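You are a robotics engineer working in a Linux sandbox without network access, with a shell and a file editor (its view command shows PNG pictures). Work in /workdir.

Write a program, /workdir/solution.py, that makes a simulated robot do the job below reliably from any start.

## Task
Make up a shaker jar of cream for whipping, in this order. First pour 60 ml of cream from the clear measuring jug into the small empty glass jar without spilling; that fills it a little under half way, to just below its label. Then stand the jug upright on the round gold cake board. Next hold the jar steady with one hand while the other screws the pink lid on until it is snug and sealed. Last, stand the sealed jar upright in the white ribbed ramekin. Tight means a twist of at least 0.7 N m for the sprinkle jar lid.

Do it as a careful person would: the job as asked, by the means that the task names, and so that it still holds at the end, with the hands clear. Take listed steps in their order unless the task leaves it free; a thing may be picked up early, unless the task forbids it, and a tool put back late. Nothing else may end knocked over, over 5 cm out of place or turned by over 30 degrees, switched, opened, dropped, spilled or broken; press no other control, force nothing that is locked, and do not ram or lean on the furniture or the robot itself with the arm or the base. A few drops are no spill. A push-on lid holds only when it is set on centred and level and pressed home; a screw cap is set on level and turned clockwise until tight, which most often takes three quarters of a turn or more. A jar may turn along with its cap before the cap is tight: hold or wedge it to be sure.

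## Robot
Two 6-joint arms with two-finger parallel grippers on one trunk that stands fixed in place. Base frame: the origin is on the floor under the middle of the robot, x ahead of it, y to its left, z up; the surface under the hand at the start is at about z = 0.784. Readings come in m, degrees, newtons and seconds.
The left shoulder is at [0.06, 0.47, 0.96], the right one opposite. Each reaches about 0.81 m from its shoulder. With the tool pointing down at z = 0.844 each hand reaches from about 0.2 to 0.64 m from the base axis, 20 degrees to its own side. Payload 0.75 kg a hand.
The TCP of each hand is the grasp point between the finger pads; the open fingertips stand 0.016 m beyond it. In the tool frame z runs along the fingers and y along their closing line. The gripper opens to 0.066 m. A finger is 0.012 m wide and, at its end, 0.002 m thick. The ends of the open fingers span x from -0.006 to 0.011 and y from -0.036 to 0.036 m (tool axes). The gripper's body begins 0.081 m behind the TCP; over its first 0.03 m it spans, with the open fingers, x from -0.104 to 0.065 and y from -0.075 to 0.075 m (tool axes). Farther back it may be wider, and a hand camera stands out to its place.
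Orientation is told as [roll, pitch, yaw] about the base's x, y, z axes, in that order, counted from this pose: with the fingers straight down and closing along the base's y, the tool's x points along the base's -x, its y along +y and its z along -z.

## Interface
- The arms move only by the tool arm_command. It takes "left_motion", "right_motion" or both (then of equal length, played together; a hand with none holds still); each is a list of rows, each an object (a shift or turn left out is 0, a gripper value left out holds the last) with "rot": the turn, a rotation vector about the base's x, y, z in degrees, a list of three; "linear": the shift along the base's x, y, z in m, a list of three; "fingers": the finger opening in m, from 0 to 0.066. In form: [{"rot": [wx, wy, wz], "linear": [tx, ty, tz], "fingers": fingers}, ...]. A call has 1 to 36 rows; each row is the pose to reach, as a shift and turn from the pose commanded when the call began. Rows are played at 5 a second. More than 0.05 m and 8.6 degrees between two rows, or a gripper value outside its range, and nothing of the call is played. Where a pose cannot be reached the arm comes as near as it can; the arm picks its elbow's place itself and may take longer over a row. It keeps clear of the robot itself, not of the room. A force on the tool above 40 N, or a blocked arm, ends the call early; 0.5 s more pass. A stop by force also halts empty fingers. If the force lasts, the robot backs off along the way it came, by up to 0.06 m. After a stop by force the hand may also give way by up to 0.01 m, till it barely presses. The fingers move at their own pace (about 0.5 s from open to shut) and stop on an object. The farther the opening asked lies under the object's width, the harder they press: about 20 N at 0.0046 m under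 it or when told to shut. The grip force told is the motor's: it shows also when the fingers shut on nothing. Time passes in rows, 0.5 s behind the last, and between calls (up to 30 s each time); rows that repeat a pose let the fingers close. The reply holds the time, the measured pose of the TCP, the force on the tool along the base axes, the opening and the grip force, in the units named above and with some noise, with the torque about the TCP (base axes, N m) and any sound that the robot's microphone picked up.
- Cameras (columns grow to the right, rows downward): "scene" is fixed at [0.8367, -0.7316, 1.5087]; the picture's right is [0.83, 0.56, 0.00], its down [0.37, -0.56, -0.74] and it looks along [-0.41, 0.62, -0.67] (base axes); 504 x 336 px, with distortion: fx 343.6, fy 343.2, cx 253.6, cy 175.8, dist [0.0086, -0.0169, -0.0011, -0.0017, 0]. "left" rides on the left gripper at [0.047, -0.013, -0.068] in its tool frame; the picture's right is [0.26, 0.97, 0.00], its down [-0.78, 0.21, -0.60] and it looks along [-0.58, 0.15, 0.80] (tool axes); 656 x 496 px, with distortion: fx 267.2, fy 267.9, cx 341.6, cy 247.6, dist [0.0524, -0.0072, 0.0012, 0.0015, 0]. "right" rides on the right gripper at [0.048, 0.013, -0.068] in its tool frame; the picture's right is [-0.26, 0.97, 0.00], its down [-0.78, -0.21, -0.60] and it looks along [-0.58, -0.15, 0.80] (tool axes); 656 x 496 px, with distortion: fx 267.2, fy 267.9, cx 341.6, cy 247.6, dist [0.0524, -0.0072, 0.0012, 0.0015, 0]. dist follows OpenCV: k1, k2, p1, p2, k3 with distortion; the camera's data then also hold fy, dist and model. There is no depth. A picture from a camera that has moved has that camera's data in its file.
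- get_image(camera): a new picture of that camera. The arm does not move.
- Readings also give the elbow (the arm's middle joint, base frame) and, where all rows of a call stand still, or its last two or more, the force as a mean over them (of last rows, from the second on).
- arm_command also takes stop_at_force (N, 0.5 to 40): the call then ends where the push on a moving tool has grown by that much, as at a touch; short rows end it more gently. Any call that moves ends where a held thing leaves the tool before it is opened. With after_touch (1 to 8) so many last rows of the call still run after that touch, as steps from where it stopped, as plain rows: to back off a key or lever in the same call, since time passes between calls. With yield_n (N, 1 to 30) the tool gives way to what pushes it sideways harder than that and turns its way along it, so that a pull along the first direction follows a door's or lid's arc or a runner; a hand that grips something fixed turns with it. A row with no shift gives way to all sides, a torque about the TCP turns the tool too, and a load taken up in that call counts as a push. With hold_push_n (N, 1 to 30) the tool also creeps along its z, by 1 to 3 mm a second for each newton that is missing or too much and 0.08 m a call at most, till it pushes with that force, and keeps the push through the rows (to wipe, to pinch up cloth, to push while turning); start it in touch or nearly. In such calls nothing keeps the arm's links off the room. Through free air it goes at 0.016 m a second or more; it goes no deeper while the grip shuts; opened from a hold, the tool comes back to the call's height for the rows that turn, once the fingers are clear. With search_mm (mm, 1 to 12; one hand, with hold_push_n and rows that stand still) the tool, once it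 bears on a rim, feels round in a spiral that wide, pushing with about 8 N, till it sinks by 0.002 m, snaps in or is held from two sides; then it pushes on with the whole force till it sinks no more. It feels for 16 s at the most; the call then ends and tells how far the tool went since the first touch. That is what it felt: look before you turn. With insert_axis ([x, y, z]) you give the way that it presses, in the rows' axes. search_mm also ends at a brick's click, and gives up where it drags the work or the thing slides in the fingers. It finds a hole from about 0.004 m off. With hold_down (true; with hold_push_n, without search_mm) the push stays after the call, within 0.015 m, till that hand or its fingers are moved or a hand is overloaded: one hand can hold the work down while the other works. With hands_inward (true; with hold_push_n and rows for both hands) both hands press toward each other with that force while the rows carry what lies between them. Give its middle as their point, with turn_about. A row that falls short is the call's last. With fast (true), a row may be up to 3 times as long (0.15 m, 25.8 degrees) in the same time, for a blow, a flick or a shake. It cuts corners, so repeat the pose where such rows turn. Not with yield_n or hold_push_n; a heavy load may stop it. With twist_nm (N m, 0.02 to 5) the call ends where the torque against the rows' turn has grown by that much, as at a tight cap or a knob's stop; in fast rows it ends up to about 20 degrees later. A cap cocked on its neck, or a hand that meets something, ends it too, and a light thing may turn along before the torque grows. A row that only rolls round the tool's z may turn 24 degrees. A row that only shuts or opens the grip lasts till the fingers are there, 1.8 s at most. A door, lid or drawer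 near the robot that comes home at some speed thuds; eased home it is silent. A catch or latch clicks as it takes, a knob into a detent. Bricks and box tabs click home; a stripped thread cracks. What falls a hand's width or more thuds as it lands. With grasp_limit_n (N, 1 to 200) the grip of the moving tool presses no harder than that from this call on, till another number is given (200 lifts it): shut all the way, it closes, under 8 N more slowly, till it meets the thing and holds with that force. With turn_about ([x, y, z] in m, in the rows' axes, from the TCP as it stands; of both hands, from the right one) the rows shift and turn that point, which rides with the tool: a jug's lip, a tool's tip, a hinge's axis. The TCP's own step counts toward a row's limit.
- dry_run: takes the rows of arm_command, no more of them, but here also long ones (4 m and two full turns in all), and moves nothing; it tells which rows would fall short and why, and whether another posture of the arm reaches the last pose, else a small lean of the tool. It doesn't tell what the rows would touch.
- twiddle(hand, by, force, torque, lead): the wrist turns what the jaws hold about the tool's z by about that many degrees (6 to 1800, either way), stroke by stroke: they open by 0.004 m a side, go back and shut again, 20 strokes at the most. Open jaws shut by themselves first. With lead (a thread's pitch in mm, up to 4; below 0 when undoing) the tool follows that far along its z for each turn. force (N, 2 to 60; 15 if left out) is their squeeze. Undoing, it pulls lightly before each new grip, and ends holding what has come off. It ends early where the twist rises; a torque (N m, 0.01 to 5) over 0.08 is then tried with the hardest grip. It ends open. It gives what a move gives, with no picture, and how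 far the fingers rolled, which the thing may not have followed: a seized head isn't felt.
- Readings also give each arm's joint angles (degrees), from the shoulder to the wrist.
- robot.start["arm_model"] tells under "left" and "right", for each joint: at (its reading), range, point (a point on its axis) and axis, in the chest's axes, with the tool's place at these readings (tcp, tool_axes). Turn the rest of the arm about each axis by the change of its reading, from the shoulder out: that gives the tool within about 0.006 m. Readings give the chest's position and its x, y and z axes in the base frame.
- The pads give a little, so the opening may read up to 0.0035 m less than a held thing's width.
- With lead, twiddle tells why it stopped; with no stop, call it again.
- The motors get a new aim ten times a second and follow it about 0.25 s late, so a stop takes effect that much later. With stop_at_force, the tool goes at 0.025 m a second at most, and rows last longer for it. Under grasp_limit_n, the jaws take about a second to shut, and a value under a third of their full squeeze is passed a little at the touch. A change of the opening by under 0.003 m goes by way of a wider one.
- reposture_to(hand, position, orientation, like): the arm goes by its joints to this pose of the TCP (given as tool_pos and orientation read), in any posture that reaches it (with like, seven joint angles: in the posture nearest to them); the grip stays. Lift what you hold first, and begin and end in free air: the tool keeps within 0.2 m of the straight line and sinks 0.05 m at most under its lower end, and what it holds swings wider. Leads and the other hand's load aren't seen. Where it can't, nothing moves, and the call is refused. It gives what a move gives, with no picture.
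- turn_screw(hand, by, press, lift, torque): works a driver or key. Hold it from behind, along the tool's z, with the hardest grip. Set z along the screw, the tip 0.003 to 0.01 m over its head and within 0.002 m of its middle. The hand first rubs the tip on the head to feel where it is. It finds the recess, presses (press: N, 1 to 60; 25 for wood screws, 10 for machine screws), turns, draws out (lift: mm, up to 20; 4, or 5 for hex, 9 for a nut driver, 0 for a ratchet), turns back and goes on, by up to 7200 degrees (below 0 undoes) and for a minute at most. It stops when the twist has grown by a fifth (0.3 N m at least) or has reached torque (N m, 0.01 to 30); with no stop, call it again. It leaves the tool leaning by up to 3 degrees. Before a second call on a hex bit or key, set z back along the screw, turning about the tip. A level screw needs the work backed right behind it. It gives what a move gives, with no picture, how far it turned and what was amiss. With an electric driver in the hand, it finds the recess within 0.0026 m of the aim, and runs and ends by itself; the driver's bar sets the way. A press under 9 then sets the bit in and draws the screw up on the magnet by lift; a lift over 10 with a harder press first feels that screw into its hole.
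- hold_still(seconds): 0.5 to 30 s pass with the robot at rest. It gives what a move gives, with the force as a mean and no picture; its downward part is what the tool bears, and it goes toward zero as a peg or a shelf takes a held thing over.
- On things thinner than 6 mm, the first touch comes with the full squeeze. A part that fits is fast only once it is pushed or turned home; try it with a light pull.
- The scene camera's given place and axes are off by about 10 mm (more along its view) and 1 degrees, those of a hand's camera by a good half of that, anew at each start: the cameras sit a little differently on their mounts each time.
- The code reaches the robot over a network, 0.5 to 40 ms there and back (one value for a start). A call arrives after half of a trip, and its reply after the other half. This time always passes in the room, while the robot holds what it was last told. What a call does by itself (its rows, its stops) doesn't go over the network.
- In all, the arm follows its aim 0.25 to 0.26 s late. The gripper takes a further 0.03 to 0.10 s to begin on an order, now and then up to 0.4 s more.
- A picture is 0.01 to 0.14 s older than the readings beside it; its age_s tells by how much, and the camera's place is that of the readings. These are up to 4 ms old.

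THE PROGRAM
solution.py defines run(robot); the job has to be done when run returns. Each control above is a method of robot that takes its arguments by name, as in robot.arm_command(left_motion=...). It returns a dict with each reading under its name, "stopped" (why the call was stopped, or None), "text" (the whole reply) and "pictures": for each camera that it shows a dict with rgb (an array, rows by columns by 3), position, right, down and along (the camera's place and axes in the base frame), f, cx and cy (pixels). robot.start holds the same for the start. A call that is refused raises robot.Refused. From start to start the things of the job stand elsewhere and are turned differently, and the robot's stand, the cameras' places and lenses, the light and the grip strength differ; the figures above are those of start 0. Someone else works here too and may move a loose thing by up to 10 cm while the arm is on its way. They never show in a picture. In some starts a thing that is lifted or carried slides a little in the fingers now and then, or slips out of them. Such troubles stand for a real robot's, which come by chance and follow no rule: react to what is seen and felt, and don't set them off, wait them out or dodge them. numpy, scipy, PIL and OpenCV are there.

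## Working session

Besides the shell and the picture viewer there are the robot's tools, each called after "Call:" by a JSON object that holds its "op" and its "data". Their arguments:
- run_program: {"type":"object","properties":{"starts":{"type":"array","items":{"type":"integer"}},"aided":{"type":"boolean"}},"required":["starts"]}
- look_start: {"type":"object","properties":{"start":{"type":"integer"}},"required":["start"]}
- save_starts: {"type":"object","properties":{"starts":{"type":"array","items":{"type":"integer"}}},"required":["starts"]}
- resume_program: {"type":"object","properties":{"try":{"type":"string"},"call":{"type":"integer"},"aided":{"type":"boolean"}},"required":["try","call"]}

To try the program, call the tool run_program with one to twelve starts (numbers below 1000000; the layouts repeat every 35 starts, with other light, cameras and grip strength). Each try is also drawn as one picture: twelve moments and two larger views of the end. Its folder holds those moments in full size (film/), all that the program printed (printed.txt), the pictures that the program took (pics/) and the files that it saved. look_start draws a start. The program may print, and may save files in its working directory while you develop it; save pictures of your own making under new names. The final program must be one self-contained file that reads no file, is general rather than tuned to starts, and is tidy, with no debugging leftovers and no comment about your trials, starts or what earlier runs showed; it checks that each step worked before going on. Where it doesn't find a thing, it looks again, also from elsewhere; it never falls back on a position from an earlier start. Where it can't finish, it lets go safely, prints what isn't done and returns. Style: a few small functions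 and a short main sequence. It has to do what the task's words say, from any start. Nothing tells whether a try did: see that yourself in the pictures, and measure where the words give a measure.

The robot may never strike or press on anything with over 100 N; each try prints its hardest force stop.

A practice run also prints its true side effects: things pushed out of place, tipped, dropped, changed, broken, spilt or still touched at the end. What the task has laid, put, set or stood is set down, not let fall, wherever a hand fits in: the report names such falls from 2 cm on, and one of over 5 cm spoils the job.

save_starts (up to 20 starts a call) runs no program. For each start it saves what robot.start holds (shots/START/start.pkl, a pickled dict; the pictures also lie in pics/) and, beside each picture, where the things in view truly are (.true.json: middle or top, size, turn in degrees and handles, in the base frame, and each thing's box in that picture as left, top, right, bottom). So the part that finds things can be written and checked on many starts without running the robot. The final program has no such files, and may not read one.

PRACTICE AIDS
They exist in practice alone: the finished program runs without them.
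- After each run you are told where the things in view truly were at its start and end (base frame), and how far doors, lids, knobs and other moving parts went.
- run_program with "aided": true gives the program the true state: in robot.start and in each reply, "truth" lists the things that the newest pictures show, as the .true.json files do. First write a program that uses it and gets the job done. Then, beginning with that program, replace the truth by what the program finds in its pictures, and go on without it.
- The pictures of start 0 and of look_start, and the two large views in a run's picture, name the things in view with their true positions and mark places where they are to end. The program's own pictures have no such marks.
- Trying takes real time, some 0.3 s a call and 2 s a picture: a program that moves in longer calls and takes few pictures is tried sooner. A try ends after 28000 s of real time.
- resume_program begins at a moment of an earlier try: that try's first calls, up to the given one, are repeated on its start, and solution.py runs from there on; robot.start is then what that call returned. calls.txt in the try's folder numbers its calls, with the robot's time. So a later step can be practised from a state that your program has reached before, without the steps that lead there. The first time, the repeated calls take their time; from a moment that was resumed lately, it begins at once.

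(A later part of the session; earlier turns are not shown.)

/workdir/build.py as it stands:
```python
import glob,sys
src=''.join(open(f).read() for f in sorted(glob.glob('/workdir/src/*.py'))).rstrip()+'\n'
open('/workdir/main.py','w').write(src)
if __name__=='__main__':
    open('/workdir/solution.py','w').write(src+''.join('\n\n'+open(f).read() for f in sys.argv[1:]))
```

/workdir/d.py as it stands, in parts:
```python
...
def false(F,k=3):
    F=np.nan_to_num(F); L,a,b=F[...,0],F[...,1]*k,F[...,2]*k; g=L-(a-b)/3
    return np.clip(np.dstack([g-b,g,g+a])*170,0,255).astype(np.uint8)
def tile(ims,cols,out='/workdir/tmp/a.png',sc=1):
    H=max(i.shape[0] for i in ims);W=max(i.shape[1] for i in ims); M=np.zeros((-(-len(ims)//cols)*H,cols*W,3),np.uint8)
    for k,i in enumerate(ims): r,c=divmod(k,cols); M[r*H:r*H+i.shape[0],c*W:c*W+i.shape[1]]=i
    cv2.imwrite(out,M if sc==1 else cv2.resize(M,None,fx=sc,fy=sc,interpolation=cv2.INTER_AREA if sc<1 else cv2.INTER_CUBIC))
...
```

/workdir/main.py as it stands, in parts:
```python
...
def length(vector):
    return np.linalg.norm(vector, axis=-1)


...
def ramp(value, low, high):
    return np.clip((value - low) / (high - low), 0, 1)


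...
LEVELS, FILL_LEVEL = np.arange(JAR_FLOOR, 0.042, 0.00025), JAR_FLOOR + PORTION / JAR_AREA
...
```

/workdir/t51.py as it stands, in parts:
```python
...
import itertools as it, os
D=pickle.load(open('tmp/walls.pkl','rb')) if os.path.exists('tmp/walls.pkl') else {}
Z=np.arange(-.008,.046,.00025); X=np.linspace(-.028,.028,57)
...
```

```bash
cd /workdir && cat src/g_look.py src/h_move.py
```

```text
# ---------------------------------------------------------------- looking

SLIDING = np.array([0, 0, 0, 0.01, 0.01, 0])
ACROSS = np.array([0, 0, 0, 0.002, 0.006, 0.006])
LANDMARKS = ('board', 'lid', 'jug')


def tour(arm, spots, count):
    """Views of the spots from postures high above the table that are as unlike each other as can be."""
    cell = arm.cell
    q = cell.dice.uniform([10, -25, 35, -90, 25, -170], [70, 40, 130, 90, 115, 170], (30000, 6))
    q[:, 0] *= JOINT_SIGNS[arm.side][0]
    x, _, z = place(forward(arm.side, q)).T
    q = q[(x > 0.2) & (z > TABLE + 0.27) & (z < TABLE + 0.44)]
    shown = sum(sees(arm.model.tool(q), np.r_[spot, TABLE]) for spot in spots)
    shown = shown * (clearance(arm_balls(arm, q, OPEN), cell.posts(), all_balls(cell.other(arm))) > 0.04)
    q = q[shown == shown.max()]
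    chosen = [q[0]]
    while len(chosen) < count:
        chosen.append(q[cdist(q, chosen, 'seuclidean', V=q.var(0) + 1).min(1).argmax()])
    views = []
    while chosen:
        travel(arm, chosen.pop(np.abs(chosen - arm.q).max(1).argmin()))
        views.append(cell.view(arm))
    park(arm)
    return views


def locate(cell, name, views):
    """The thing's pose, or None. It is sought near where it last stood, right there, and all over the table."""
    known = cell.things.get(name)
    spots = [] if known is None else [search(views, name, cell.spot(name), 0.14), cell.spot(name)]
    for spot in itertools.chain(spots, map(partial(search, views), [name])):
        if spot is not None:
            pose = on_table(spot, height=cell.floor(name, spot))
            if (pose := fit_outline(views, name, pose, pose, SLIDING, cell.shape(name), share=0.22)) is not None:
                return pose
    return None


def turned_jug(cell, pose, views):
    """The pose, turned as the jug's handle and scale show. That has to be plain as long as the jug is needed."""
    poses = pose @ turn('z', np.arange(0, 360, 0.5))
    match = np.mean([handle_match(view, poses) + scale_match(view, poses) for view in views], 0)
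    if match.max() < 0.25 and not (is_filled(cell) and stands_on('jug', 'board', cell)):
        raise Trouble('the handle of the jug is not to be seen')
    return poses[match.argmax()]


def take_stock(cell, views):
    """Find all the things that are not in a hand.

    The jar with its lid on is one thing, the shaker. A thing that a laden arm hides is checked again before its use.
    """
    closed = cell.sealed or is_filled(cell) and not cell.holder('lid') and locate(cell, 'shaker', views) is not None
    names = ['board', 'ramekin', 'jug'] + (['shaker'] if closed else ['jar', 'lid'])
    for name in itertools.filterfalse(cell.holder, names):
        pose = locate(cell, name, views)
        if pose is not None:
            cell.things[name] = turned_jug(cell, pose, views) if name == 'jug' else pose
        elif not (name in cell.things and any(arm.load for arm in cell.arms)):
            raise Trouble(f'the {name} is not to be seen')
    cell.things = {name: cell.things[name] for name in names}


def survey(cell):
    """Look at the table from many sides, calibrate the arms by what they show, and find the things."""
    scene = cell.view()
    spots = {name: spot for name in LANDMARKS if (spot := search([scene], name)) is not None}
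    for arm in cell.arms:
        arm.model = Model(arm.side)
        arm.jump(PARKED)
    views = [view for arm in cell.arms for view in tour(arm, [(0.45, -0.05), *spots.values()], 11)]
    for name in set(LANDMARKS) - set(spots):
        found = [spot for view in views if (spot := search([view], name)) is not None]
        if not found:
            raise Trouble(f'the {name} is not to be seen')
        spots[name] = np.median(found, 0)
    if max(calibrate(views, spots).values()) > 0.7:
        raise Trouble('the views do not agree with each other')
    take_stock(cell, views)
    cell.free_spots, cell.clutter = table_map(views, {name: cell.spot(name) for name in cell.things})
    cell.calibrated = True


def look_around(cell):
    if not cell.calibrated:
        return survey(cell)
    eyes = [arm for arm in cell.arms if not arm.load]
    take_stock(cell, [view for arm in eyes for view in tour(arm, [*map(cell.spot, cell.things)], 6 // len(eyes))])


def lookouts(point, dips=(62, 50, 38, 28)):
    """Tool poses all round the point with the camera turned to it, the better ones first."""
    choices = itertools.product((0.2, 0.26, 0.33, 0.42, 0.52), dips, (0, 180), range(0, 360, 15))
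    distance, dip, roll, yaw = np.array(list(choices)).T
    sight = shift(*point) @ turn('z', yaw) @ pointing(dip) @ turn('z', roll)
    return sight @ shift(z=-distance) @ turn('y', 25) @ shift(*-LENS_AT)


def sight_points(name, pose):
    return moved(pose, circle(0.7 * KINDS[name].radius, KINDS[name].height, 4))


def in_sight(cell, tools, points, screens):
    """For each tool pose, the share of the points that its camera sees past the screens and the other things."""
    posts = cell.posts()
    aside = posts[cdist(posts[:, :2], points[:, :2]).min(1) > posts[:, 2] + 0.03]
    things = [(x, y, TABLE + top - radius * part, radius) for x, y, radius, top in aside for part in (0.7, 1.7)]
    return np.mean([sees(tools, point, np.array([*screens, *things])) for point in points], 0)


def choose_lookout(eye, tools, points, others, screens):
    """A posture, from those tool poses, that is clear of the others and shows the points past the screens, or None."""
    room = np.concatenate([rate(eye, tools[:, None], bend, eye.cell.posts(), others=others) for bend in (1, -1)])
    q = np.concatenate([eye.model.joints(tools, bend) for bend in (1, -1)])[room > ENOUGH]
    merit = (room - np.tile(np.linspace(0, 0.012, len(tools)), 2))[room > ENOUGH] - 2e-5 * np.abs(q - eye.q).max(1)
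    shown = in_sight(eye.cell, eye.model.tool(q), points, screens)
    ranked = [q[i] for i in np.argsort(-merit - 0.05 * shown) if shown[i] > 0.7]
    return next((posture for posture in ranked[:30] if free_way(eye, posture)), None)


def watch(arm, name, pose, others, screens):
    """Choose the eye for the arm's work, and return it.

    That is the other hand, brought to where it sees the thing at that pose past the screens and is clear of the others.
    If there is no such place, it is the arm itself.
    """
    eye, points = arm.cell.other(arm), sight_points(name, pose)
    q = choose_lookout(eye, lookouts(points.mean(0)), points, others, screens)
    if q is None:
        park(eye)
        return arm
    travel(eye, q)
    return eye


def confirm(cell, name, view):
    """Make sure that the thing still stands where it is known to. Returns the place at which the view shows it."""
    known = cell.things[name]
    sight = place(known) + KINDS[name].height * UP - place(view.pose)
    axes = turn('z', bearing(sight)) @ turn('y', np.degrees(np.arcsin(-sight[2] / length(sight))))
    pose = fit_outline([view], name, known, axes, ACROSS, cell.shape(name))
    if pose is None or length(place(pose) - place(known)) > 0.0035 + 0.01 * length(sight):
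        raise Trouble(f'the {name} is not where it was')
    return place(pose)


def glance(arm, name, eye):
    """Confirm the thing's place if the eye can see it past the arm."""
    cell, screens = arm.cell, () if eye is arm and not arm.load else all_balls(arm)
    if in_sight(cell, eye.pose[None], sight_points(name, cell.things[name]), screens)[0] > 0.7:
        confirm(cell, name, cell.view(eye, wait=0))


def come_down(arm, q, name, eye):
    """Lower the hand to the posture q beside the thing, leg by leg, while the eye sees that the thing stays put."""
    travel(arm, raised(arm, q, 0.6))
    for part in np.linspace(0.48, 0, 5):
        glance(arm, name, eye)
        arm.swing(raised(arm, q, part))
    confirm(arm.cell, name, arm.cell.view(eye, wait=0))


# ---------------------------------------------------------------- picking and placing

Plan = namedtuple('Plan', 'name arm bend grip start height goal room')

STAND_OFF = shift(z=np.array([-0.068, -0.034, 0]))
HANDLE_GRIPS = [shift(0.0955, 0, 0.095) @ turn('z', side) @ pointing(5) @ shift(z=0.013) for side in (90, -90)]
JUG_GRIPS = HANDLE_GRIPS + [shift(0.077, 0, 0.124) @ turn('z', side) @ pointing(90) for side in (0, 180)]
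JAR_GRIPS = [shift(z=0.047) @ pointing(dip) @ shift(z=-0.003) for dip in (30, 48)]
LID_GRIPS = [shift(z=0.009) @ pointing(dip) @ shift(z=-0.009) for dip in (90, 65, 48)]
SHAKER_GRIPS = [shift(z=0.0875) @ pointing(dip) @ shift(z=-0.006) for dip in (90, 70, 50, 35)]
SLIDES = shift(z=np.array([0, -0.01, -0.02]))
PLAY = np.array([0.5, 3, 0.5, 0.004, 0.0005, 0.005])
JUG_PLAY, TILTED_JUG_PLAY = np.array([1, 3, 1, 0.002, 0.002, 0.005]), np.array([1, 0, 1, 0.002, 0.002, 0.004])


def opening(name):
    return 0.034 if name == 'jug' else OPEN


def any_way_round(poses):
    return (np.reshape(poses, (-1, 1, 4, 4)) @ turn('z', np.arange(0, 360, 15))).reshape(-1, 4, 4)


def load_room(cell, name, poses, without=()):
    return clearance(balls_at(poses, LOAD_BALLS[name]), cell.posts([name, *without]), ())


def take_room(arm, name, grip, bend, others=()):
    """The poses as which the thing may be gripped, and for each the room there is to do so."""
    pose, posts = arm.cell.things[name], arm.cell.posts([name])
    if arm.load == name:
        return arm.load_pose[None], np.array([AMPLE])
    poses = pose[None] if name == 'jug' else any_way_round(pose)
    return poses, rate(arm, (poses @ grip)[:, None] @ STAND_OFF, bend, posts, opening(name), others)


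def carry_way(plan, **pace):
    return route(lifted(plan.start, plan.height), lifted(plan.goal, plan.height), **pace) @ plan.grip


def plans(cell, name, arms, grips, goals, others=()):
    """Ways to take the thing to one of the goals, the roomiest and shortest first.

    A goal is a pose to set it down at, or a row of poses for it to pass through.
    """
    holder, posts, gap = cell.holder(name), cell.posts([name]), opening(name)
    ends, options = goals if goals.ndim == 3 else goals[:, 0], []
    for arm, bend, grip in [(holder, holder.bend, holder.grip)] if holder else itertools.product(arms, (1, -1), grips):
        starts, take = take_room(arm, name, grip, bend, others)
        if take.max() > ENOUGH:
            ways = (goals @ grip)[:, None] @ STAND_OFF if goals.ndim == 3 else goals @ grip
            room = np.minimum.outer(take, rate(arm, ways, bend, posts, gap, others, swung=goals.ndim == 3))
            effort = cdist(*(arm.model.joints(poses @ grip, bend) for poses in (starts, ends)))
            merit = np.where(room > ENOUGH, room - 3e-5 * effort - 1e-5 * len(options), -1)
            options += [(merit[i, j], Plan(name, arm, bend, grip, starts[i], 0, ends[j], room[i, j]))
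                        for j, i in enumerate(merit.argmax(0)) if merit[i, j] > -1]
    for _, plan in sorted(options, key=lambda option: -option[0]):
        lowest = max(plan.start[2, 3] - TABLE, plan.goal[2, 3] - TABLE, 0.018)
        load = balls_at(np.linalg.inv(plan.grip), LOAD_BALLS[name])
        for height in sorted({max(height, lowest) for height in (0, 0.04, 0.075, 0.12)}):
            way = carry_way(plan._replace(height=height), step=0.025, swing=8)
            if rate(plan.arm, way[None], plan.bend, posts, gap, others, load, swung=False)[0] > ENOUGH:
                yield plan._replace(height=height)
                break


def best(choices, what):
    choice = next(choices, None)
    if choice is None:
        raise Trouble(f'no way to {what}')
    return choice


def swept(arm, tools, bend, bare=False):
    q = arm.model.joints(tools, bend)
    return arm_balls(arm, q, arm.gap).reshape(-1, 4) if bare else all_balls(arm, q)


def views_of(name, arm, eye):
    """Pictures of a thing at the arm's fingers: from the eye and, of a small thing, from the arm's own camera."""
    return [arm.cell.view(camera) for camera in ([eye] if name == 'jug' or eye is arm else [eye, arm])]


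def grasp(arm, name, way, bend, alone=False):
    """Approach the thing through three tool poses and close the hand. Returns the eye that saw the thing stay put."""
    cell, q, eye = arm.cell, arm.model.joints(way, bend), arm
    arm.set_fingers(opening(name))
    if not alone:
        park(arm)
        postures = [*q, *(raised(arm, q[0], part) for part in (0.3, 0.6, 1))]
        eye = watch(arm, name, cell.things[name], all_balls(arm, postures), all_balls(arm, q[:2]))
    come_down(arm, q[0], name, eye)
    arm.around = name
    arm.glide(way[1])
    arm.settle(0.0015)
    confirm(cell, name, cell.view(eye, wait=0))
    arm.glide(way[2], step=0.006, learn=False)
    arm.set_fingers(0)
    if not arm.grips(name):
        raise Trouble(f'the fingers missed the {name}')
    return eye


def pick_up(plan, alone=False):
    arm = plan.arm
    eye = grasp(arm, plan.name, plan.start @ plan.grip @ STAND_OFF, plan.bend, alone)
    arm.load, arm.grip, arm.bare_sag = plan.name, plan.grip, arm.sag
    arm.glide(lifted(plan.start, 0.018) @ arm.grip, step=0.004)
    arm.settle(0.002)
    inspect(arm, views_of(plan.name, arm, eye))


def inspect(arm, views):
    """See how the load sits in the hand. Returns whether the views show it."""
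    name, pivot, play = arm.load, arm.pose, PLAY
    if name == 'jug':
        pivot[:3, :3] = arm.load_pose[:3, :3]
        play = JUG_PLAY if pivot[2, 2] > 0.9 else TILTED_JUG_PLAY
    pose = fit_outline(views, name, arm.load_pose @ SLIDES, pivot, play, arm.cell.shape(name))
    if pose is not None:
        arm.grip = np.linalg.inv(pose) @ arm.pose
    return pose is not None


def carry(plan):
    arm, end = plan.arm, lifted(plan.goal, max(place(plan.goal)[2] - TABLE, min(plan.height, 0.04)))
    arm.trace(route(arm.load_pose, lifted(arm.load_pose, plan.height), lifted(plan.goal, plan.height), end) @ arm.grip)


def put_down(arm, goal):
    arm.glide(shift(z=0.008) @ goal @ arm.grip, step=0.006)
    arm.settle(0.002)
    arm.sag = arm.bare_sag
    arm.glide(shift(z=-0.003) @ goal @ arm.grip, step=0.002, learn=False)
    arm.cell.things[arm.load] = goal
    let_go(arm)


def draw_back(arm, drop=0.0):
    start = shift(z=-drop) @ arm.pose
    way = route(arm.pose, start, start @ STAND_OFF[0])
    in_reach = arm.model.joints(way, arm.bend)[:, 2] > JOINT_LOW[2]
    arm.trace(way[:max(1, in_reach.sum())], learn=False)


def let_go(arm):
    """Open the hand and draw it back. A finger under the jug's handle ducks, and the hand feels that it has come free."""
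    name, arm.around, arm.load = arm.around, None, None
    arm.set_fingers(opening(name))
    if name != 'jug' or abs(arm.pose[2, 2]) > 0.5:
        return draw_back(arm)
    for drop in (0.008, 0.004, 0):
        draw_back(arm, drop)
        arm.set_fingers(0)
        caught = arm.grips(name)
        arm.set_fingers(opening(name))
        if not caught:
            break


def transfer(cell, plan, onto=None):
    """Pick the thing up, unless it is held already, and set it down at the plan's goal."""
    arm = plan.arm
    if not arm.load:
        pick_up(plan)
    tools = np.concatenate([carry_way(plan, step=0.04, swing=15), plan.goal @ plan.grip @ STAND_OFF])
    screens = swept(arm, tools[-4:-2], plan.bend, bare=True)
    eye = watch(arm, plan.name, plan.goal, swept(arm, tools, plan.bend), screens)
    if onto:
        glance(arm, onto, eye)
    carry(plan)
    views = views_of(plan.name, arm, eye)
    if onto != 'board':  # the cream does not stand out against the gold
        inspect(arm, views)
    if onto and eye is not arm:
        confirm(cell, onto, views[0])
    put_down(arm, plan.goal)
    park(eye)
    park(arm)


def room_of(choices):
    return next((choice[0].room for choice in choices), 0)


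def handy_turn(spot):
    """The way in which the jug's handle should point at that spot, to suit the right hand."""
    return bearing(spot - SHOULDER['right'][:2]) - 60


def resting_poses(cell, name, margin):
    """Poses at which the thing could be set down on the table, the nearest first."""
    here = cell.spot(name)
    for spot in sorted([here, *cell.free_spots], key=lambda spot: length(spot - here)):
        poses = on_table(spot, handy_turn(spot) + np.array([0, 15] if name == 'jug' else [0]))
        if length(spot - cell.spot('board')) > 0.095 + KINDS[name].radius:
            yield from poses[load_room(cell, name, poses) > (0.01 if spot is here else margin)]


def make_room(cell, name, grips=(), room=lambda: AMPLE):
    """If the job ahead has little room, or the thing is in a hand, set it down where the job has more."""
    for wanted, margin in ((0.014, 0.04), (0.007, 0.015), (-np.inf, 0.015)):
        if not cell.holder(name) and room() > 0.75 * wanted:
            return
        for pose in resting_poses(cell, name, margin):
            with cell.supposing(name, pose):
                better = room() > wanted
            goals = pose[None] if name == 'jug' and wanted > 0 else any_way_round(pose)
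            if better and (plan := next(plans(cell, name, cell.arms, grips, goals), None)):
                transfer(cell, plan)
                return look_around(cell)
    raise Trouble(f'no place to set the {name} down')


def stand(cell, name, grips, base):
    """Stand the thing on the middle of its base; by way of the table if no hand can take it straight there."""
    def choices():
        return plans(cell, name, cell.arms, grips, any_way_round(on_table(cell.spot(base), height=SEATS[base][1])))

    if not any(choices()):
        make_room(cell, name, grips, lambda: room_of(zip(choices())))
    transfer(cell, best(choices(), f'move the {name}'), base)
```

```bash
cd /workdir && cat src/j_screw.py src/k_main.py
```

```text
# ---------------------------------------------------------------- screwing the lid on

HOLD_GRIP = shift(z=0.058) @ pointing(11) @ shift(z=-0.003)
STROKE_START, STROKE, LEAST_TURN = 18, 80, 200
LID_HOVER, JAR_RIM, LID_SEAT = 0.112, 0.093, 0.0835
SNUG, TIGHT, AMPLY_TIGHT = 0.25, 0.7, 0.86


def holds(cell, name):
    """Sides from which the right hand can hold the jar while the left turns its lid, each with its room to spare."""
    sides = on_table(cell.spot(name), np.arange(15, 110, 7.5))
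    strokes = sides[:, None] @ shift(z=LID_HOVER) @ turn('z', STROKE_START - STROKE * np.arange(3) / 2)
    room = np.minimum(rate(cell.right, (sides @ HOLD_GRIP)[:, None] @ STAND_OFF, -1, cell.posts([name])),
                      rate(cell.left, strokes @ LID_GRIPS[0], 1, cell.posts([name]), swung=False))
    return [(sides[i], room[i]) for i in np.argsort(-room) if room[i] > ENOUGH]


def lid_plans(cell):
    """Ways to bring the lid over the jar, each with the side from which the jar is held."""
    for side, room in holds(cell, 'jar'):
        holder = swept(cell.right, side @ HOLD_GRIP, -1) - (0, 0, 0, 0.024)
        goal = side @ shift(z=LID_HOVER) @ turn('z', [[STROKE_START]])
        for plan in itertools.islice(plans(cell, 'lid', [cell.left], LID_GRIPS[:1], goal, holder), 1):
            yield plan._replace(room=min(room, plan.room)), side


def lid_room(cell):
    with cell.supposing('jug', on_table(cell.spot('board'), -45)):
        return room_of(lid_plans(cell))


def bring_lid_in_reach(cell):
    """See that the lid lies where the left hand can take it while the right one holds the jar at some place."""
    def suits(pose):
        with cell.supposing('jar', pose):
            return lid_room(cell) > 0.007

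    def room():
        take = take_room(cell.left, 'lid', LID_GRIPS[0], 1)[1].max()
        return take if take > ENOUGH and any(map(suits, resting_poses(cell, 'jar', 0.015))) else 0

    make_room(cell, 'lid', LID_GRIPS, room)


def sinking(arm, depth):
    """The turn of the shoulder that lowers the hand by that much. The other joints, which would jerk, stand still."""
    return np.multiply.outer(np.degrees(depth / length((place(arm.pose) - SHOULDER[arm.side])[:2])), SHOULDER_DOWN)


def lower_lid(arm, side):
    """Lower the lid over the jar's neck. While it bears on the rim instead, rub it round in growing circles."""
    on_rim = arm.model.joints(lifted(side, JAR_RIM) @ turn('z', STROKE_START) @ arm.grip, arm.bend)
    arm.glide(arm.model.tool(on_rim - sinking(arm, 0.008)), step=0.004)
    arm.settle(0.0007)
    above, phase = arm.q, np.linspace(0, 2 * np.pi, 12)
    arm.follow(above + sinking(arm, np.linspace(0.003, 0.0185, 5)), learn=False)
    for radius in (0.0015, 0.003, 0.0045):
        if place(arm.load_pose)[2] - TABLE > JAR_RIM - 0.003:
            rub = np.outer(np.cos(phase) / 0.55, np.eye(6)[0]) + np.outer(np.sin(phase) / HAND, np.eye(6)[4])
            arm.follow(above + sinking(arm, 0.0185) + np.degrees(radius * np.r_[rub, 0 * rub[:1]]), learn=False)


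def centred(cell, name, side):
    """The side, moved to where the left hand's camera shows the jar."""
    pose = locate(cell, name, [cell.view(cell.left)])
    if pose is None or length(place(pose) - place(side)) > 0.03:
        raise Trouble('the jar is not where it was')
    cell.things[name] = on_table(place(pose), bearing(side[:2, 0]))
    return cell.things[name]


def set_lid_on(cell):
    """Take hold of the jar and set the lid on its neck. Returns the side from which the jar is held."""
    bring_lid_in_reach(cell)
    make_room(cell, 'jar', JAR_GRIPS, lambda: room_of(lid_plans(cell)))
    plan, side = best(lid_plans(cell), 'put the lid on')
    arm, holder = cell.arms
    grasp(holder, 'jar', side @ HOLD_GRIP @ STAND_OFF, -1)
    side = centred(cell, 'jar', side)
    pick_up(plan, alone=True)
    carry(plan)
    inspect(arm, [cell.view(arm)])
    lower_lid(arm, side)
    del cell.things['jar'], cell.things['lid']
    cell.things['shaker'], arm.load, cell.turned = side, None, 0
    return side


def twist(cell):
    """Turn the lid clockwise by a stroke, bearing lightly on it. Returns True if it got snug."""
    arm, first = cell.left, cell.left.q[5]
    stopped = arm.play([arm.command + 1.3 * SHOULDER_DOWN + STROKE * CLOCKWISE], twist_nm=SNUG)
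    cell.turned += arm.q[5] - first
    return stopped and cell.turned > LEAST_TURN


def renew_hold(cell, side):
    """Take the jar afresh with the right hand, for under a hard twist it creeps along the fingers."""
    cell.left.set_fingers(0.06)
    cell.right.set_fingers(OPEN)
    side = centred(cell, 'shaker', side)
    cell.right.glide(side @ HOLD_GRIP, step=0.003)
    cell.right.set_fingers(0)
    return side


def wrench(arm, press):
    """Bear on the lid, by that angle of the shoulder, and turn it on in small steps. Returns the most twist that it took."""
    most = 0
    arm.play([arm.command + press * SHOULDER_DOWN])
    for _ in range(7):
        arm.play([arm.command + 4 * CLOCKWISE])
        most = max(most, arm.reading('wrist_torque')[2])
        if most > AMPLY_TIGHT:
            break
    arm.play([arm.command - press * SHOULDER_DOWN - 2 * CLOCKWISE])
    return most


def tighten(cell, side):
    """Turn the snug lid tight. The harder the hand bears on it, the more the table helps to hold the jar."""
    most = 0
    for press in (3, 4, 4.5, 5):
        side = renew_hold(cell, side)
        regrip(cell.left, side)
        most = max(most, wrench(cell.left, press))
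        if most > AMPLY_TIGHT:
            break
    return most


def stroke_start(side):
    return lifted(side, LID_SEAT - 0.001) @ turn('z', STROKE_START) @ LID_GRIPS[0]


def regrip(arm, side):
    arm.set_fingers(0.06)
    arm.glide(stroke_start(side), swing=6)
    arm.settle()
    arm.set_fingers(0)
    if not arm.grips('lid'):
        raise Trouble('the fingers missed the lid')


def take_hold_again(cell):
    """Take hold of the jar that has its lid on already, and of the lid. Returns the side from which the jar is held."""
    make_room(cell, 'shaker', JAR_GRIPS, lambda: next((room for _, room in holds(cell, 'shaker')), 0))
    side, _ = best(iter(holds(cell, 'shaker')), 'hold the jar')
    grasp(cell.right, 'shaker', side @ HOLD_GRIP @ STAND_OFF, -1)
    side = centred(cell, 'shaker', side)
    grasp(cell.left, 'shaker', shift(z=np.array([0.028, 0.02, 0])) @ stroke_start(side), 1, alone=True)
    return side


def screw_lid(cell):
    side = set_lid_on(cell) if 'lid' in cell.things else take_hold_again(cell)
    for _ in range(10):
        regrip(cell.left, side)
        if twist(cell):
            break
    else:
        raise Trouble('the lid does not take on the thread')
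    if tighten(cell, side) < TIGHT:
        raise Trouble('the lid does not get tight')
    cell.sealed = True


def seat_jar(cell):
    stand(cell, 'shaker', SHAKER_GRIPS, 'ramekin')


# ---------------------------------------------------------------- the job

def is_filled(cell):
    return cell.level > FILL_LEVEL - 0.003


def stands_on(name, base, cell):
    return not cell.holder(name) and length(cell.spot(name) - cell.spot(base)) < SEATS[base][0] / 2


Step = namedtuple('Step', 'words load do done')
STEPS = (Step('pour the cream into the jar', 'jug', pour_cream, is_filled),
         Step('stand the jug on the cake board', 'jug', park_jug, partial(stands_on, 'jug', 'board')),
         Step('screw the lid on', None, screw_lid, lambda cell: cell.sealed),
         Step('stand the jar in the ramekin', 'shaker', seat_jar, partial(stands_on, 'shaker', 'ramekin')))
ROUNDS = 14


def clear_hands(cell):
    """Open the hands that carry nothing and take them out of the way, the upper one first."""
    for arm in sorted(cell.arms, key=lambda arm: -place(arm.pose)[2]):
        if arm.around and not (arm.load and arm.grips(arm.load)):
            let_go(arm)
        if cell.calibrated and arm.load in (None, 'lid'):
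            park(arm)


def set_loads_down(cell, but=None):
    for name in {arm.load for arm in cell.arms} - {None, but}:
        make_room(cell, name)


def give_up(cell, steps):
    for tidy in (clear_hands, set_loads_down):
        with suppress(Trouble):
            tidy(cell)
    print('Not done:', '; '.join(step.words for step in steps))


def run(robot):
    cell, steps, sure = Cell(robot), STEPS, False
    for _ in range(ROUNDS):
        try:
            if not sure:
                clear_hands(cell)
                look_around(cell)
            steps = list(itertools.dropwhile(lambda step: step.done(cell), STEPS))
            if not steps:
                return print('The sealed jar of cream stands in the ramekin, and the jug on the cake board.')
            set_loads_down(cell, but=steps[0].load)
            steps[0].do(cell)
            sure = cell.holder('jug')
        except Trouble as trouble:
            cell.note(str(trouble))
            sure = False
    give_up(cell, steps)
```

```bash
cd /workdir && cat > t52.py <<'E'
from d import *
D=pickle.load(open('tmp/walls.pkl','rb'))
Z=np.arange(-.008,.046,.00025)
ims=[]
for k,W in D.items():
    print(k,len(W),end='; ')
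    im=np.hstack([cv2.resize(false(w[::-1],2),(114,216)) for w in (W[0],W[-1])]); cv2.putText(im,k,(4,12),0,.4,(255,0,0),1)
    for h in (.010,.020,.030,.040): r=215-int((h+.008)/.00025); im[r,110:118]=(0,0,255)
    ims.append(np.pad(im,((0,4),(0,6),(0,0)),constant_values=255))
tile(ims,7)
E
python t52.py
```

```text
026_start0 24; 026_start11 23; 026_start22 24; 026_start8 27; 030_start13 28; 030_start18 23; 030_start19 21; 030_start25 23; 030_start30 23; 030_start4 22; 030_start7 23; 031_start10 26; 031_start12 26; 031_start14 27; 031_start15 27; 031_start39 26; 031_start5 25; 031_start53 18; 031_start9 25; 032_start17 26; 032_start20 23; 032_start21 23; 032_start23 25; 032_start24 25; 032_start26 28; 032_start28 26; 032_start53 23; 
```

View /workdir/tmp/a.png

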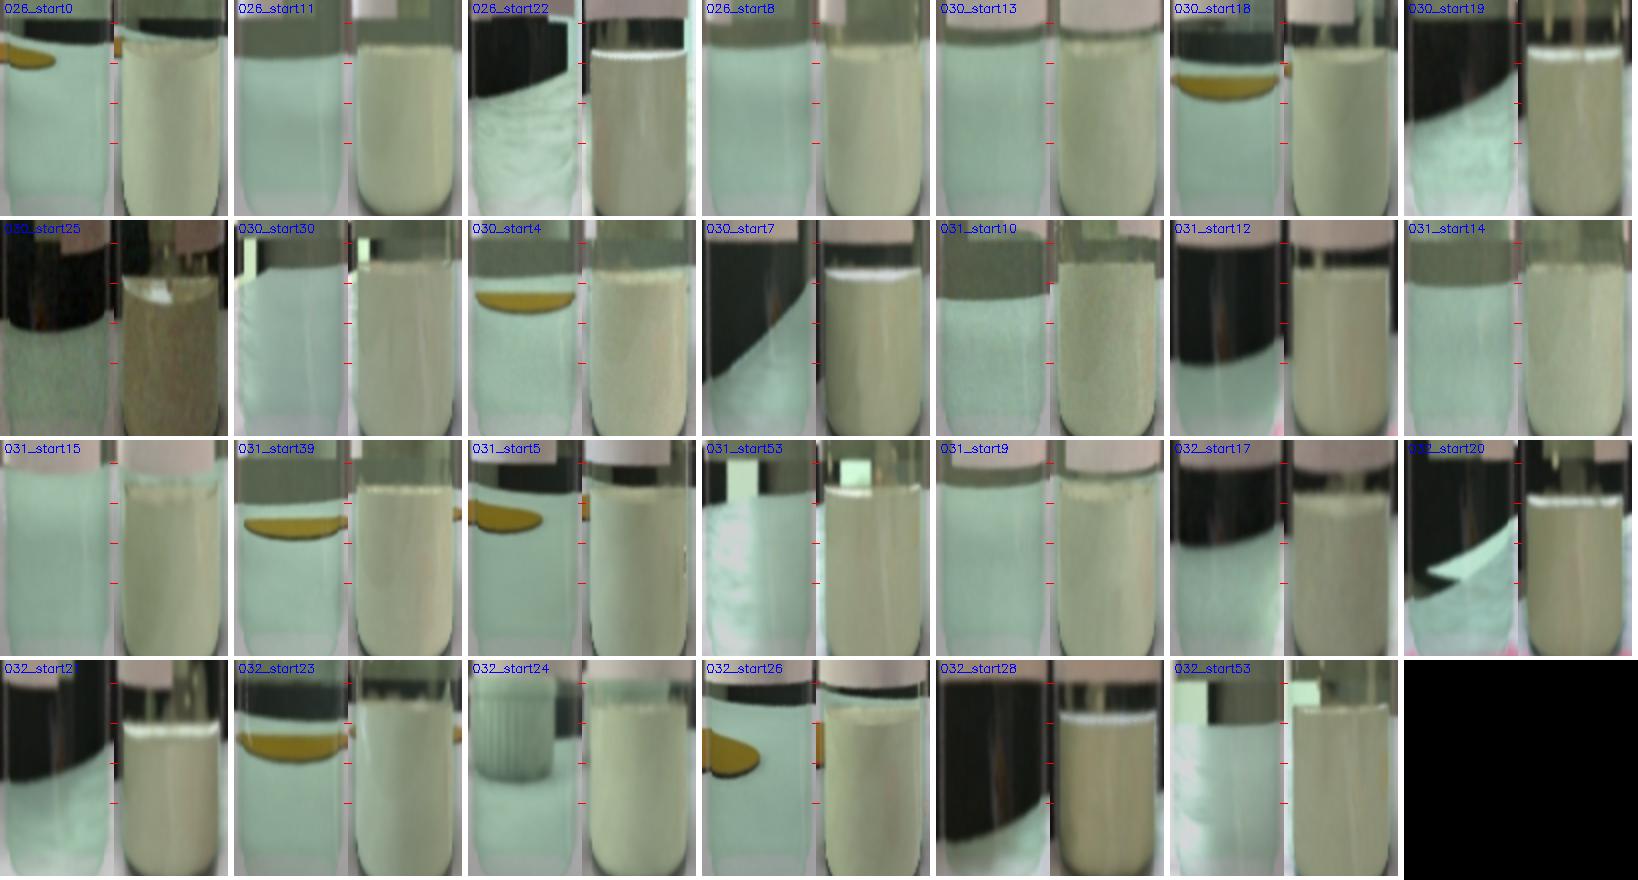

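```bash
cd /workdir && cat > t53.py <<'E'
from d import *
D=pickle.load(open('tmp/walls.pkl','rb'))
Z=np.arange(-.008,.046,.00025); i0=44
def old(wall, before, old_level):
    change = np.min([np.abs((wall - np.roll(before, rows, 0)) / (0.2, 0.035, 0.05)).max(2) for rows in range(-6, 7)], 0)
    return LEVELS[np.argmax(np.cumsum(np.maximum(ramp(change, 0.4, 1).mean(1), LEVELS <= old_level) - 0.55))]
def new(wall, before, old_level, R=3):
    def unlike(c): return np.min([length((c - np.roll(before, rows, 0)) / (0.2, 0.035, 0.05)) for rows in range(-R, R+1)], 0)
    cover = ramp(unlike(wall)/np.maximum(unlike(wall[0]),1.2),0.4,0.8)
    return LEVELS[np.argmax(np.cumsum(np.maximum(cover.mean(1), LEVELS <= old_level) - 0.55))]
ims=[]
for k,W in D.items():
    w=np.array([cv2.blur(x[i0:i0+len(LEVELS),8:-8],(3,1)) for x in W])
    A=[old(x,w[0],.003) for x in w]; B=[new(x,w[0],.003) for x in w]
    print(k,(np.array(B[-14:])*1000).round(1),'old',round(A[-1]*1000,1))
    P=[]
    for j in (-12,-9,-6,-4,-3,-2,-1):
        im=cv2.resize(false(W[j][::-1],1.5),(38,216))[:150]
        for h,c,s in ((A[j],(255,0,0),slice(0,8)),(B[j],(0,0,255),slice(30,38))): im[min(149,215-int(round((h+.008)/.00025))),s]=c
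        P.append(im)
    im=np.hstack(P); cv2.putText(im,k,(4,142),0,.4,(255,0,0),1)
    ims.append(np.pad(im,((0,4),(0,6),(0,0)),constant_values=255))
tile(ims,6)
E
python t53.py
```

```text
026_start0 [ 3.   3.   4.8  8.  10.5 14.  17.3 21.  23.8 26.5 29.5 31.8 34.5 35.5] old 35.0
026_start11 [ 3.   5.   8.8 12.8 16.3 19.8 22.  25.  27.3 31.  32.  33.5 34.  34.3] old 34.8
026_start22 [ 3.   3.   4.8  7.5 11.5 15.  17.5 20.8 26.  27.8 30.  31.8 33.  33.5] old 35.0
026_start8 [ 3.   3.   5.   8.3 11.8 15.  19.  21.5 23.5 25.8 29.  32.8 34.3 34.8] old 34.5
030_start13 [ 3.8  5.8  8.8 13.5 16.8 18.8 22.8 26.  28.5 30.3 32.3 33.3 34.3 35.8] old 35.5
030_start18 [ 3.   3.   3.5  6.   8.8 13.  16.8 32.3 32.3 32.3 32.5 32.5 33.5 34.3] old 35.0
030_start19 [ 3.   3.   3.   7.  10.  13.3 18.5 22.  25.  27.8 29.8 31.5 33.8 34.3] old 35.5
030_start25 [ 3.   3.   3.   3.   7.5  9.8 13.8 19.5 22.  24.8 27.  28.8 31.3 32.3] old 35.3
030_start30 [ 3.   3.   3.8  7.  10.5 13.3 17.  19.8 24.  26.  28.3 31.5 34.3 35.5] old 35.3
030_start4 [ 3.   3.   3.3  4.8  6.3 10.5 12.3 16.3 20.5 24.  26.8 29.5 33.8 33.3] old 33.0
030_start7 [ 3.   3.   3.8  6.3 11.  14.  18.3 21.  25.3 27.5 30.  32.5 33.5 34. ] old 34.5
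031_start10 [ 3.   4.8  6.5 10.3 14.  18.3 21.  28.5 28.5 29.8 32.  33.  34.8 35. ] old 35.3
031_start12 [ 3.   3.   4.5  7.5 11.  15.  17.8 21.3 24.  27.5 28.8 32.  32.8 33.8] old 34.5
031_start14 [ 3.   3.   5.   8.  11.8 15.  18.5 22.  24.8 28.5 31.  32.5 33.8 34.5] old 35.0
031_start15 [ 3.   4.3  8.3 12.3 16.5 18.5 21.8 25.  27.5 29.5 30.8 32.  34.3 34.8] old 34.8
031_start39 [ 3.   3.   5.   6.5  9.5 13.3 17.  28.5 32.  28.5 32.  32.3 34.  34.5] old 34.8
031_start5 [ 3.   3.   4.3  8.  10.5 14.5 19.  22.3 25.3 27.8 29.8 32.5 34.  34. ] old 34.3
031_start53 [ 3.   3.   4.8  8.3 11.8 12.5 15.8 19.8 23.3 23.8 28.  30.8 34.  34.5] old 38.8
031_start9 [ 4.3  8.5 11.5 13.8 16.5 21.  24.5 26.5 29.3 30.3 32.5 32.8 34.  35.5] old 34.8
032_start17 [ 3.   4.   6.8 10.  13.5 16.3 19.3 23.  25.  27.8 30.8 32.5 33.  32.8] old 34.0
032_start20 [ 3.   4.3  7.8  9.8 13.5 18.5 22.3 25.  27.  28.8 29.3 30.3 32.3 32. ] old 33.3
032_start21 [ 3.   3.   3.   6.   8.  12.5 15.5 19.  20.8 24.5 26.5 29.3 30.3 30.5] old 35.8
032_start23 [ 3.   4.3  8.  11.3 14.8 17.3 20.5 24.  25.8 27.3 32.3 32.8 35.3 35.8] old 36.8
032_start24 [ 3.   3.   3.8  6.8 10.  13.8 17.3 20.5 24.3 27.  30.  32.5 35.  35. ] old 35.0
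032_start26 [ 4.8  5.   8.3 12.5 15.5 18.5 20.8 23.8 26.5 29.5 31.3 33.8 34.  36.3] old 34.3
032_start28 [ 3.   3.   4.8  7.5 12.  15.3 18.  21.  24.8 27.  30.  31.  32.8 32.8] old 33.8
032_start53 [ 8.5 12.5 16.  19.5 20.5 23.  24.5 27.8 30.5 32.  32.8 33.3 33.5 34.5] old 34.8
```

View /workdir/tmp/a.png

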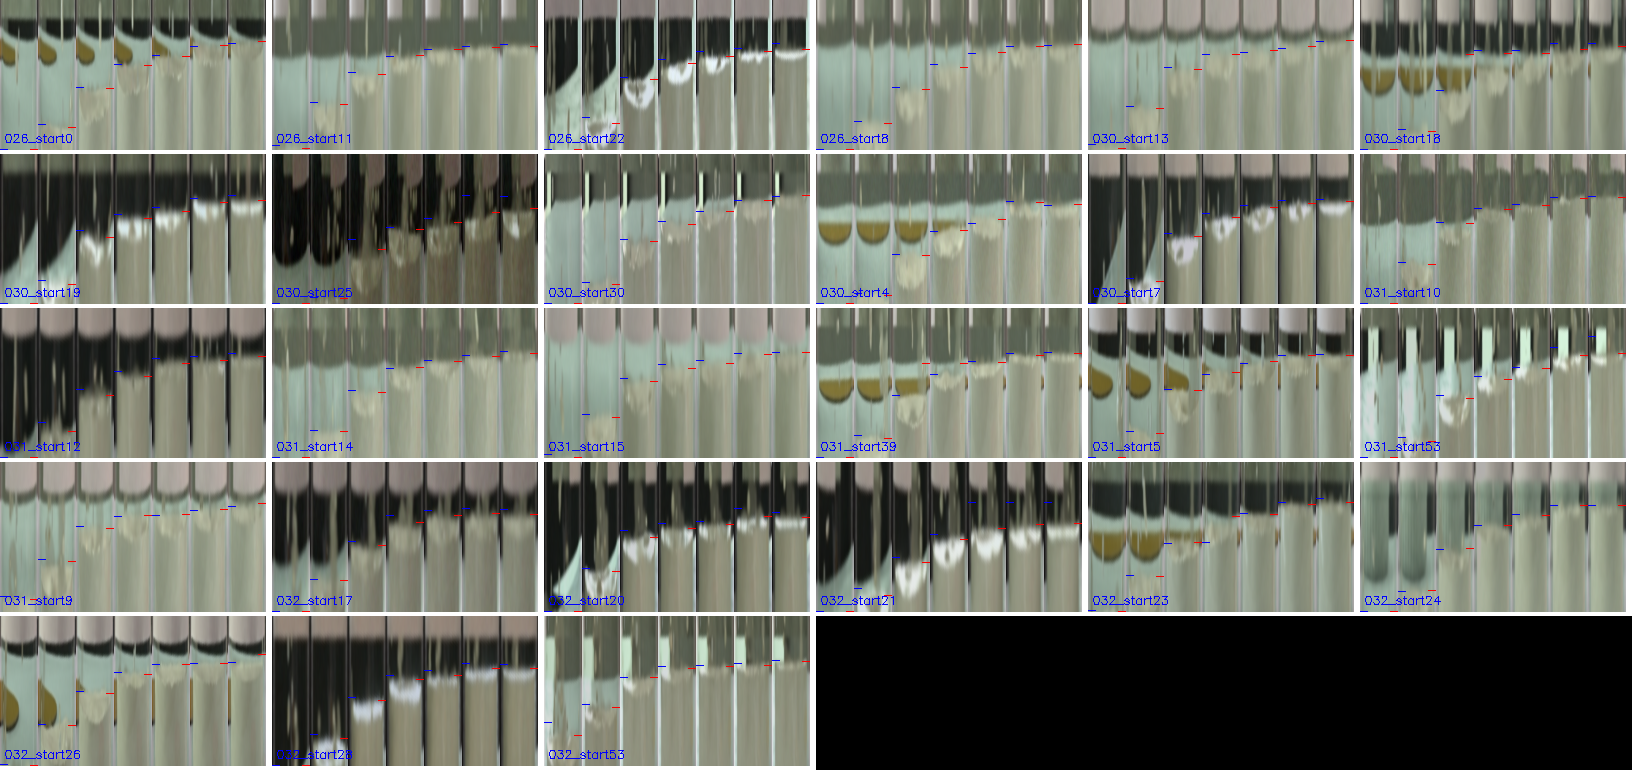

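```bash
cd /workdir && cat > t54.py <<'E'
from d import *
D=pickle.load(open('tmp/walls.pkl','rb')); i0=44
ims=[]
for k,j in (('030_start18',-7),('030_start18',-6),('031_start39',-7),('031_start39',-6),('031_start10',-7),('032_start23',-5),('031_start53',-5),('032_start26',-1),('032_start26',-2)):
    W=D[k]; w=np.array([cv2.blur(x[i0:i0+len(LEVELS),8:-8],(3,1)) for x in W]); before=w[0]; wall=w[j]; R=3
    def unlike(c): return np.min([length((c - np.roll(before, rows, 0)) / (0.2, 0.035, 0.05)) for rows in range(-R, R+1)], 0)
    a,b=unlike(wall),unlike(wall[0]); cover = ramp(a/np.maximum(b,1.2),0.4,0.8)
    g=lambda x:np.dstack([np.clip(x*255,0,255).astype(np.uint8)]*3)
    im=np.hstack([cv2.resize(x[::-1],(100,250)) for x in (false(before,2),false(wall,2),g(a/4),g(b/4),g(cover))]); cv2.putText(im,k,(4,142),0,.4,(255,0,0),1)
    print(k,before[20].mean(0),wall[0].mean(0),wall[20].mean(0))
    ims.append(np.pad(im,((0,4),(0,6),(0,0)),constant_values=255))
tile(ims,3)
E
python t54.py
```

```text
030_start18 [ 0.883 -0.079  0.052] [ 0.762 -0.025  0.072] [ 0.77  -0.024  0.073]
030_start18 [ 0.883 -0.079  0.052] [ 0.767 -0.024  0.073] [ 0.773 -0.025  0.074]
031_start39 [ 0.972 -0.087  0.056] [ 0.865 -0.012  0.072] [ 0.858 -0.012  0.072]
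031_start39 [ 0.972 -0.087  0.056] [ 0.861 -0.01   0.071] [ 0.859 -0.012  0.073]
031_start10 [ 0.908 -0.08   0.052] [ 0.823 -0.021  0.077] [ 0.809 -0.022  0.08 ]
032_start23 [ 0.901 -0.08   0.056] [ 0.81  -0.031  0.066] [ 0.826 -0.031  0.067]
031_start53 [ 1.062 -0.071  0.039] [ 0.772 -0.007  0.074] [ 0.781 -0.006  0.073]
032_start26 [ 0.889 -0.079  0.049] [ 0.769 -0.017  0.074] [ 0.778 -0.017  0.074]
032_start26 [ 0.889 -0.079  0.049] [ 0.769 -0.013  0.074] [ 0.779 -0.013  0.074]
```

View /workdir/tmp/a.png

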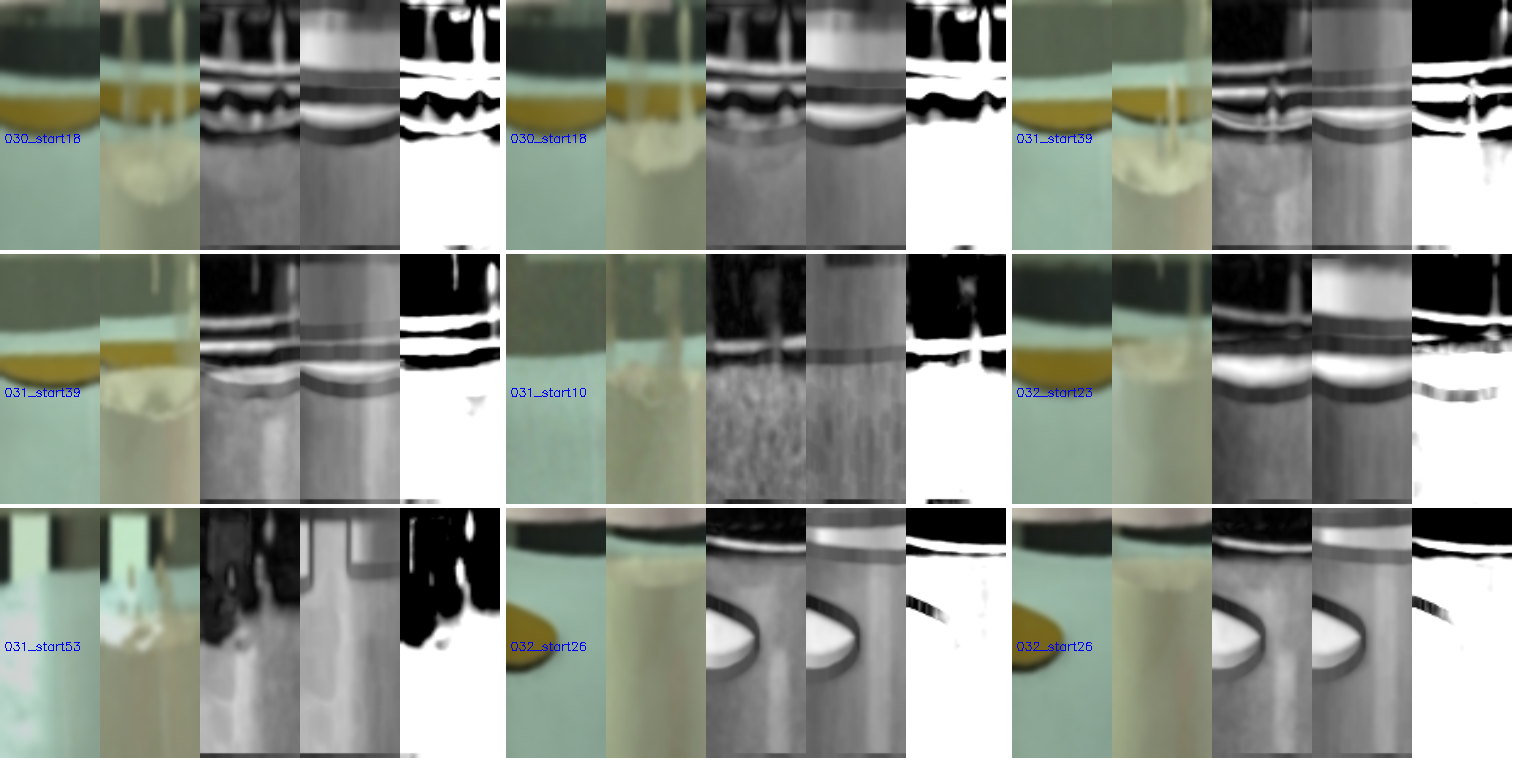

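```bash
cd /workdir && cat > t55.py <<'E'
from d import *
D=pickle.load(open('tmp/walls.pkl','rb')); i0=44
for k,W in D.items():
    w=W[:,i0:i0+len(LEVELS),8:-8]
    m=lambda x:np.median(x.reshape(-1,3),0)
    print(k.ljust(12),'bg',m(w[0,:8]),'bgtop',m(w[0,125:135]),'cream',m(w[-1,:8]),m(w[-1,80:90]))
E
python t55.py
```

```text
026_start0   bg [ 0.942 -0.086  0.055] bgtop [ 0.477 -0.045  0.034] cream [ 0.882 -0.029  0.078] [ 0.862 -0.025  0.081]
026_start11  bg [ 0.917 -0.08   0.053] bgtop [ 0.507 -0.03   0.054] cream [ 0.871 -0.028  0.082] [ 0.864 -0.027  0.086]
026_start22  bg [ 1.103 -0.077  0.053] bgtop [ 0.146 -0.011  0.009] cream [ 0.817 -0.017  0.062] [ 0.79  -0.015  0.07 ]
026_start8   bg [ 0.943 -0.086  0.052] bgtop [ 0.545 -0.029  0.055] cream [ 0.908 -0.021  0.077] [ 0.925 -0.023  0.08 ]
030_start13  bg [ 0.912 -0.082  0.054] bgtop [ 0.554 -0.039  0.056] cream [ 0.811 -0.027  0.078] [ 0.85  -0.03   0.082]
030_start18  bg [ 0.872 -0.078  0.051] bgtop [ 0.254 -0.023  0.016] cream [ 0.739 -0.029  0.071] [ 0.752 -0.027  0.075]
030_start19  bg [ 1.087 -0.104  0.055] bgtop [ 0.154 -0.007  0.011] cream [ 0.803 -0.012  0.082] [ 0.799 -0.01   0.088]
030_start25  bg [ 0.661 -0.048  0.063] bgtop [ 0.072 -0.006  0.012] cream [0.485 0.015 0.073] [0.507 0.009 0.079]
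030_start30  bg [ 0.906 -0.07   0.033] bgtop [ 0.48  -0.021  0.044] cream [ 0.836 -0.017  0.065] [ 0.827 -0.016  0.07 ]
030_start4   bg [ 0.978 -0.086  0.056] bgtop [ 0.524 -0.033  0.052] cream [ 0.9   -0.018  0.076] [ 0.864 -0.015  0.083]
030_start7   bg [ 0.917 -0.083  0.043] bgtop [ 0.216 -0.018  0.017] cream [ 0.832 -0.014  0.085] [ 0.84  -0.012  0.088]
031_start10  bg [ 0.919 -0.08   0.049] bgtop [ 0.489 -0.028  0.054] cream [ 0.819 -0.027  0.079] [ 0.799 -0.023  0.084]
031_start12  bg [ 0.787 -0.07   0.049] bgtop [ 0.146 -0.012  0.008] cream [ 0.796 -0.006  0.078] [ 0.791 -0.005  0.077]
031_start14  bg [ 0.965 -0.085  0.051] bgtop [ 0.543 -0.026  0.063] cream [ 0.926 -0.029  0.076] [ 0.909 -0.024  0.082]
031_start15  bg [ 0.883 -0.08   0.053] bgtop [ 0.998 -0.087  0.059] cream [ 0.817 -0.024  0.081] [ 0.816 -0.025  0.086]
031_start39  bg [ 0.965 -0.086  0.055] bgtop [ 0.521 -0.032  0.056] cream [ 0.856 -0.021  0.072] [ 0.84  -0.014  0.078]
031_start5   bg [ 0.875 -0.077  0.055] bgtop [ 0.169 -0.014  0.015] cream [ 0.773 -0.024  0.072] [ 0.794 -0.018  0.075]
031_start53  bg [ 1.017 -0.085  0.048] bgtop [ 0.477 -0.024  0.05 ] cream [ 0.848 -0.013  0.08 ] [ 0.85  -0.014  0.083]
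031_start9   bg [ 0.935 -0.083  0.051] bgtop [ 0.529 -0.025  0.061] cream [ 0.861 -0.027  0.075] [ 0.874 -0.029  0.08 ]
032_start17  bg [ 0.907 -0.078  0.05 ] bgtop [ 0.129 -0.008  0.011] cream [ 0.726 -0.008  0.06 ] [ 0.739 -0.008  0.064]
032_start20  bg [ 0.992 -0.104  0.036] bgtop [ 0.139 -0.012  0.01 ] cream [ 0.782 -0.003  0.081] [ 0.772 -0.001  0.084]
032_start21  bg [ 0.961 -0.087  0.058] bgtop [ 0.135 -0.01   0.01 ] cream [ 0.825 -0.008  0.077] [ 0.807 -0.008  0.079]
032_start23  bg [ 0.895 -0.08   0.054] bgtop [ 0.222 -0.02   0.013] cream [ 0.787 -0.032  0.064] [ 0.799 -0.031  0.068]
032_start24  bg [ 0.955 -0.088  0.057] bgtop [ 0.724 -0.066  0.064] cream [ 0.846 -0.035  0.078] [ 0.839 -0.031  0.081]
032_start26  bg [ 0.886 -0.078  0.048] bgtop [ 0.234 -0.028  0.023] cream [ 0.751 -0.017  0.07 ] [ 0.775 -0.017  0.074]
032_start28  bg [ 0.248 -0.011  0.025] bgtop [ 0.139 -0.007  0.013] cream [0.746 0.007 0.086] [0.758 0.007 0.089]
032_start53  bg [ 0.915 -0.056  0.042] bgtop [ 0.48  -0.016  0.049] cream [ 0.799 -0.011  0.076] [ 0.804 -0.01   0.076]
```

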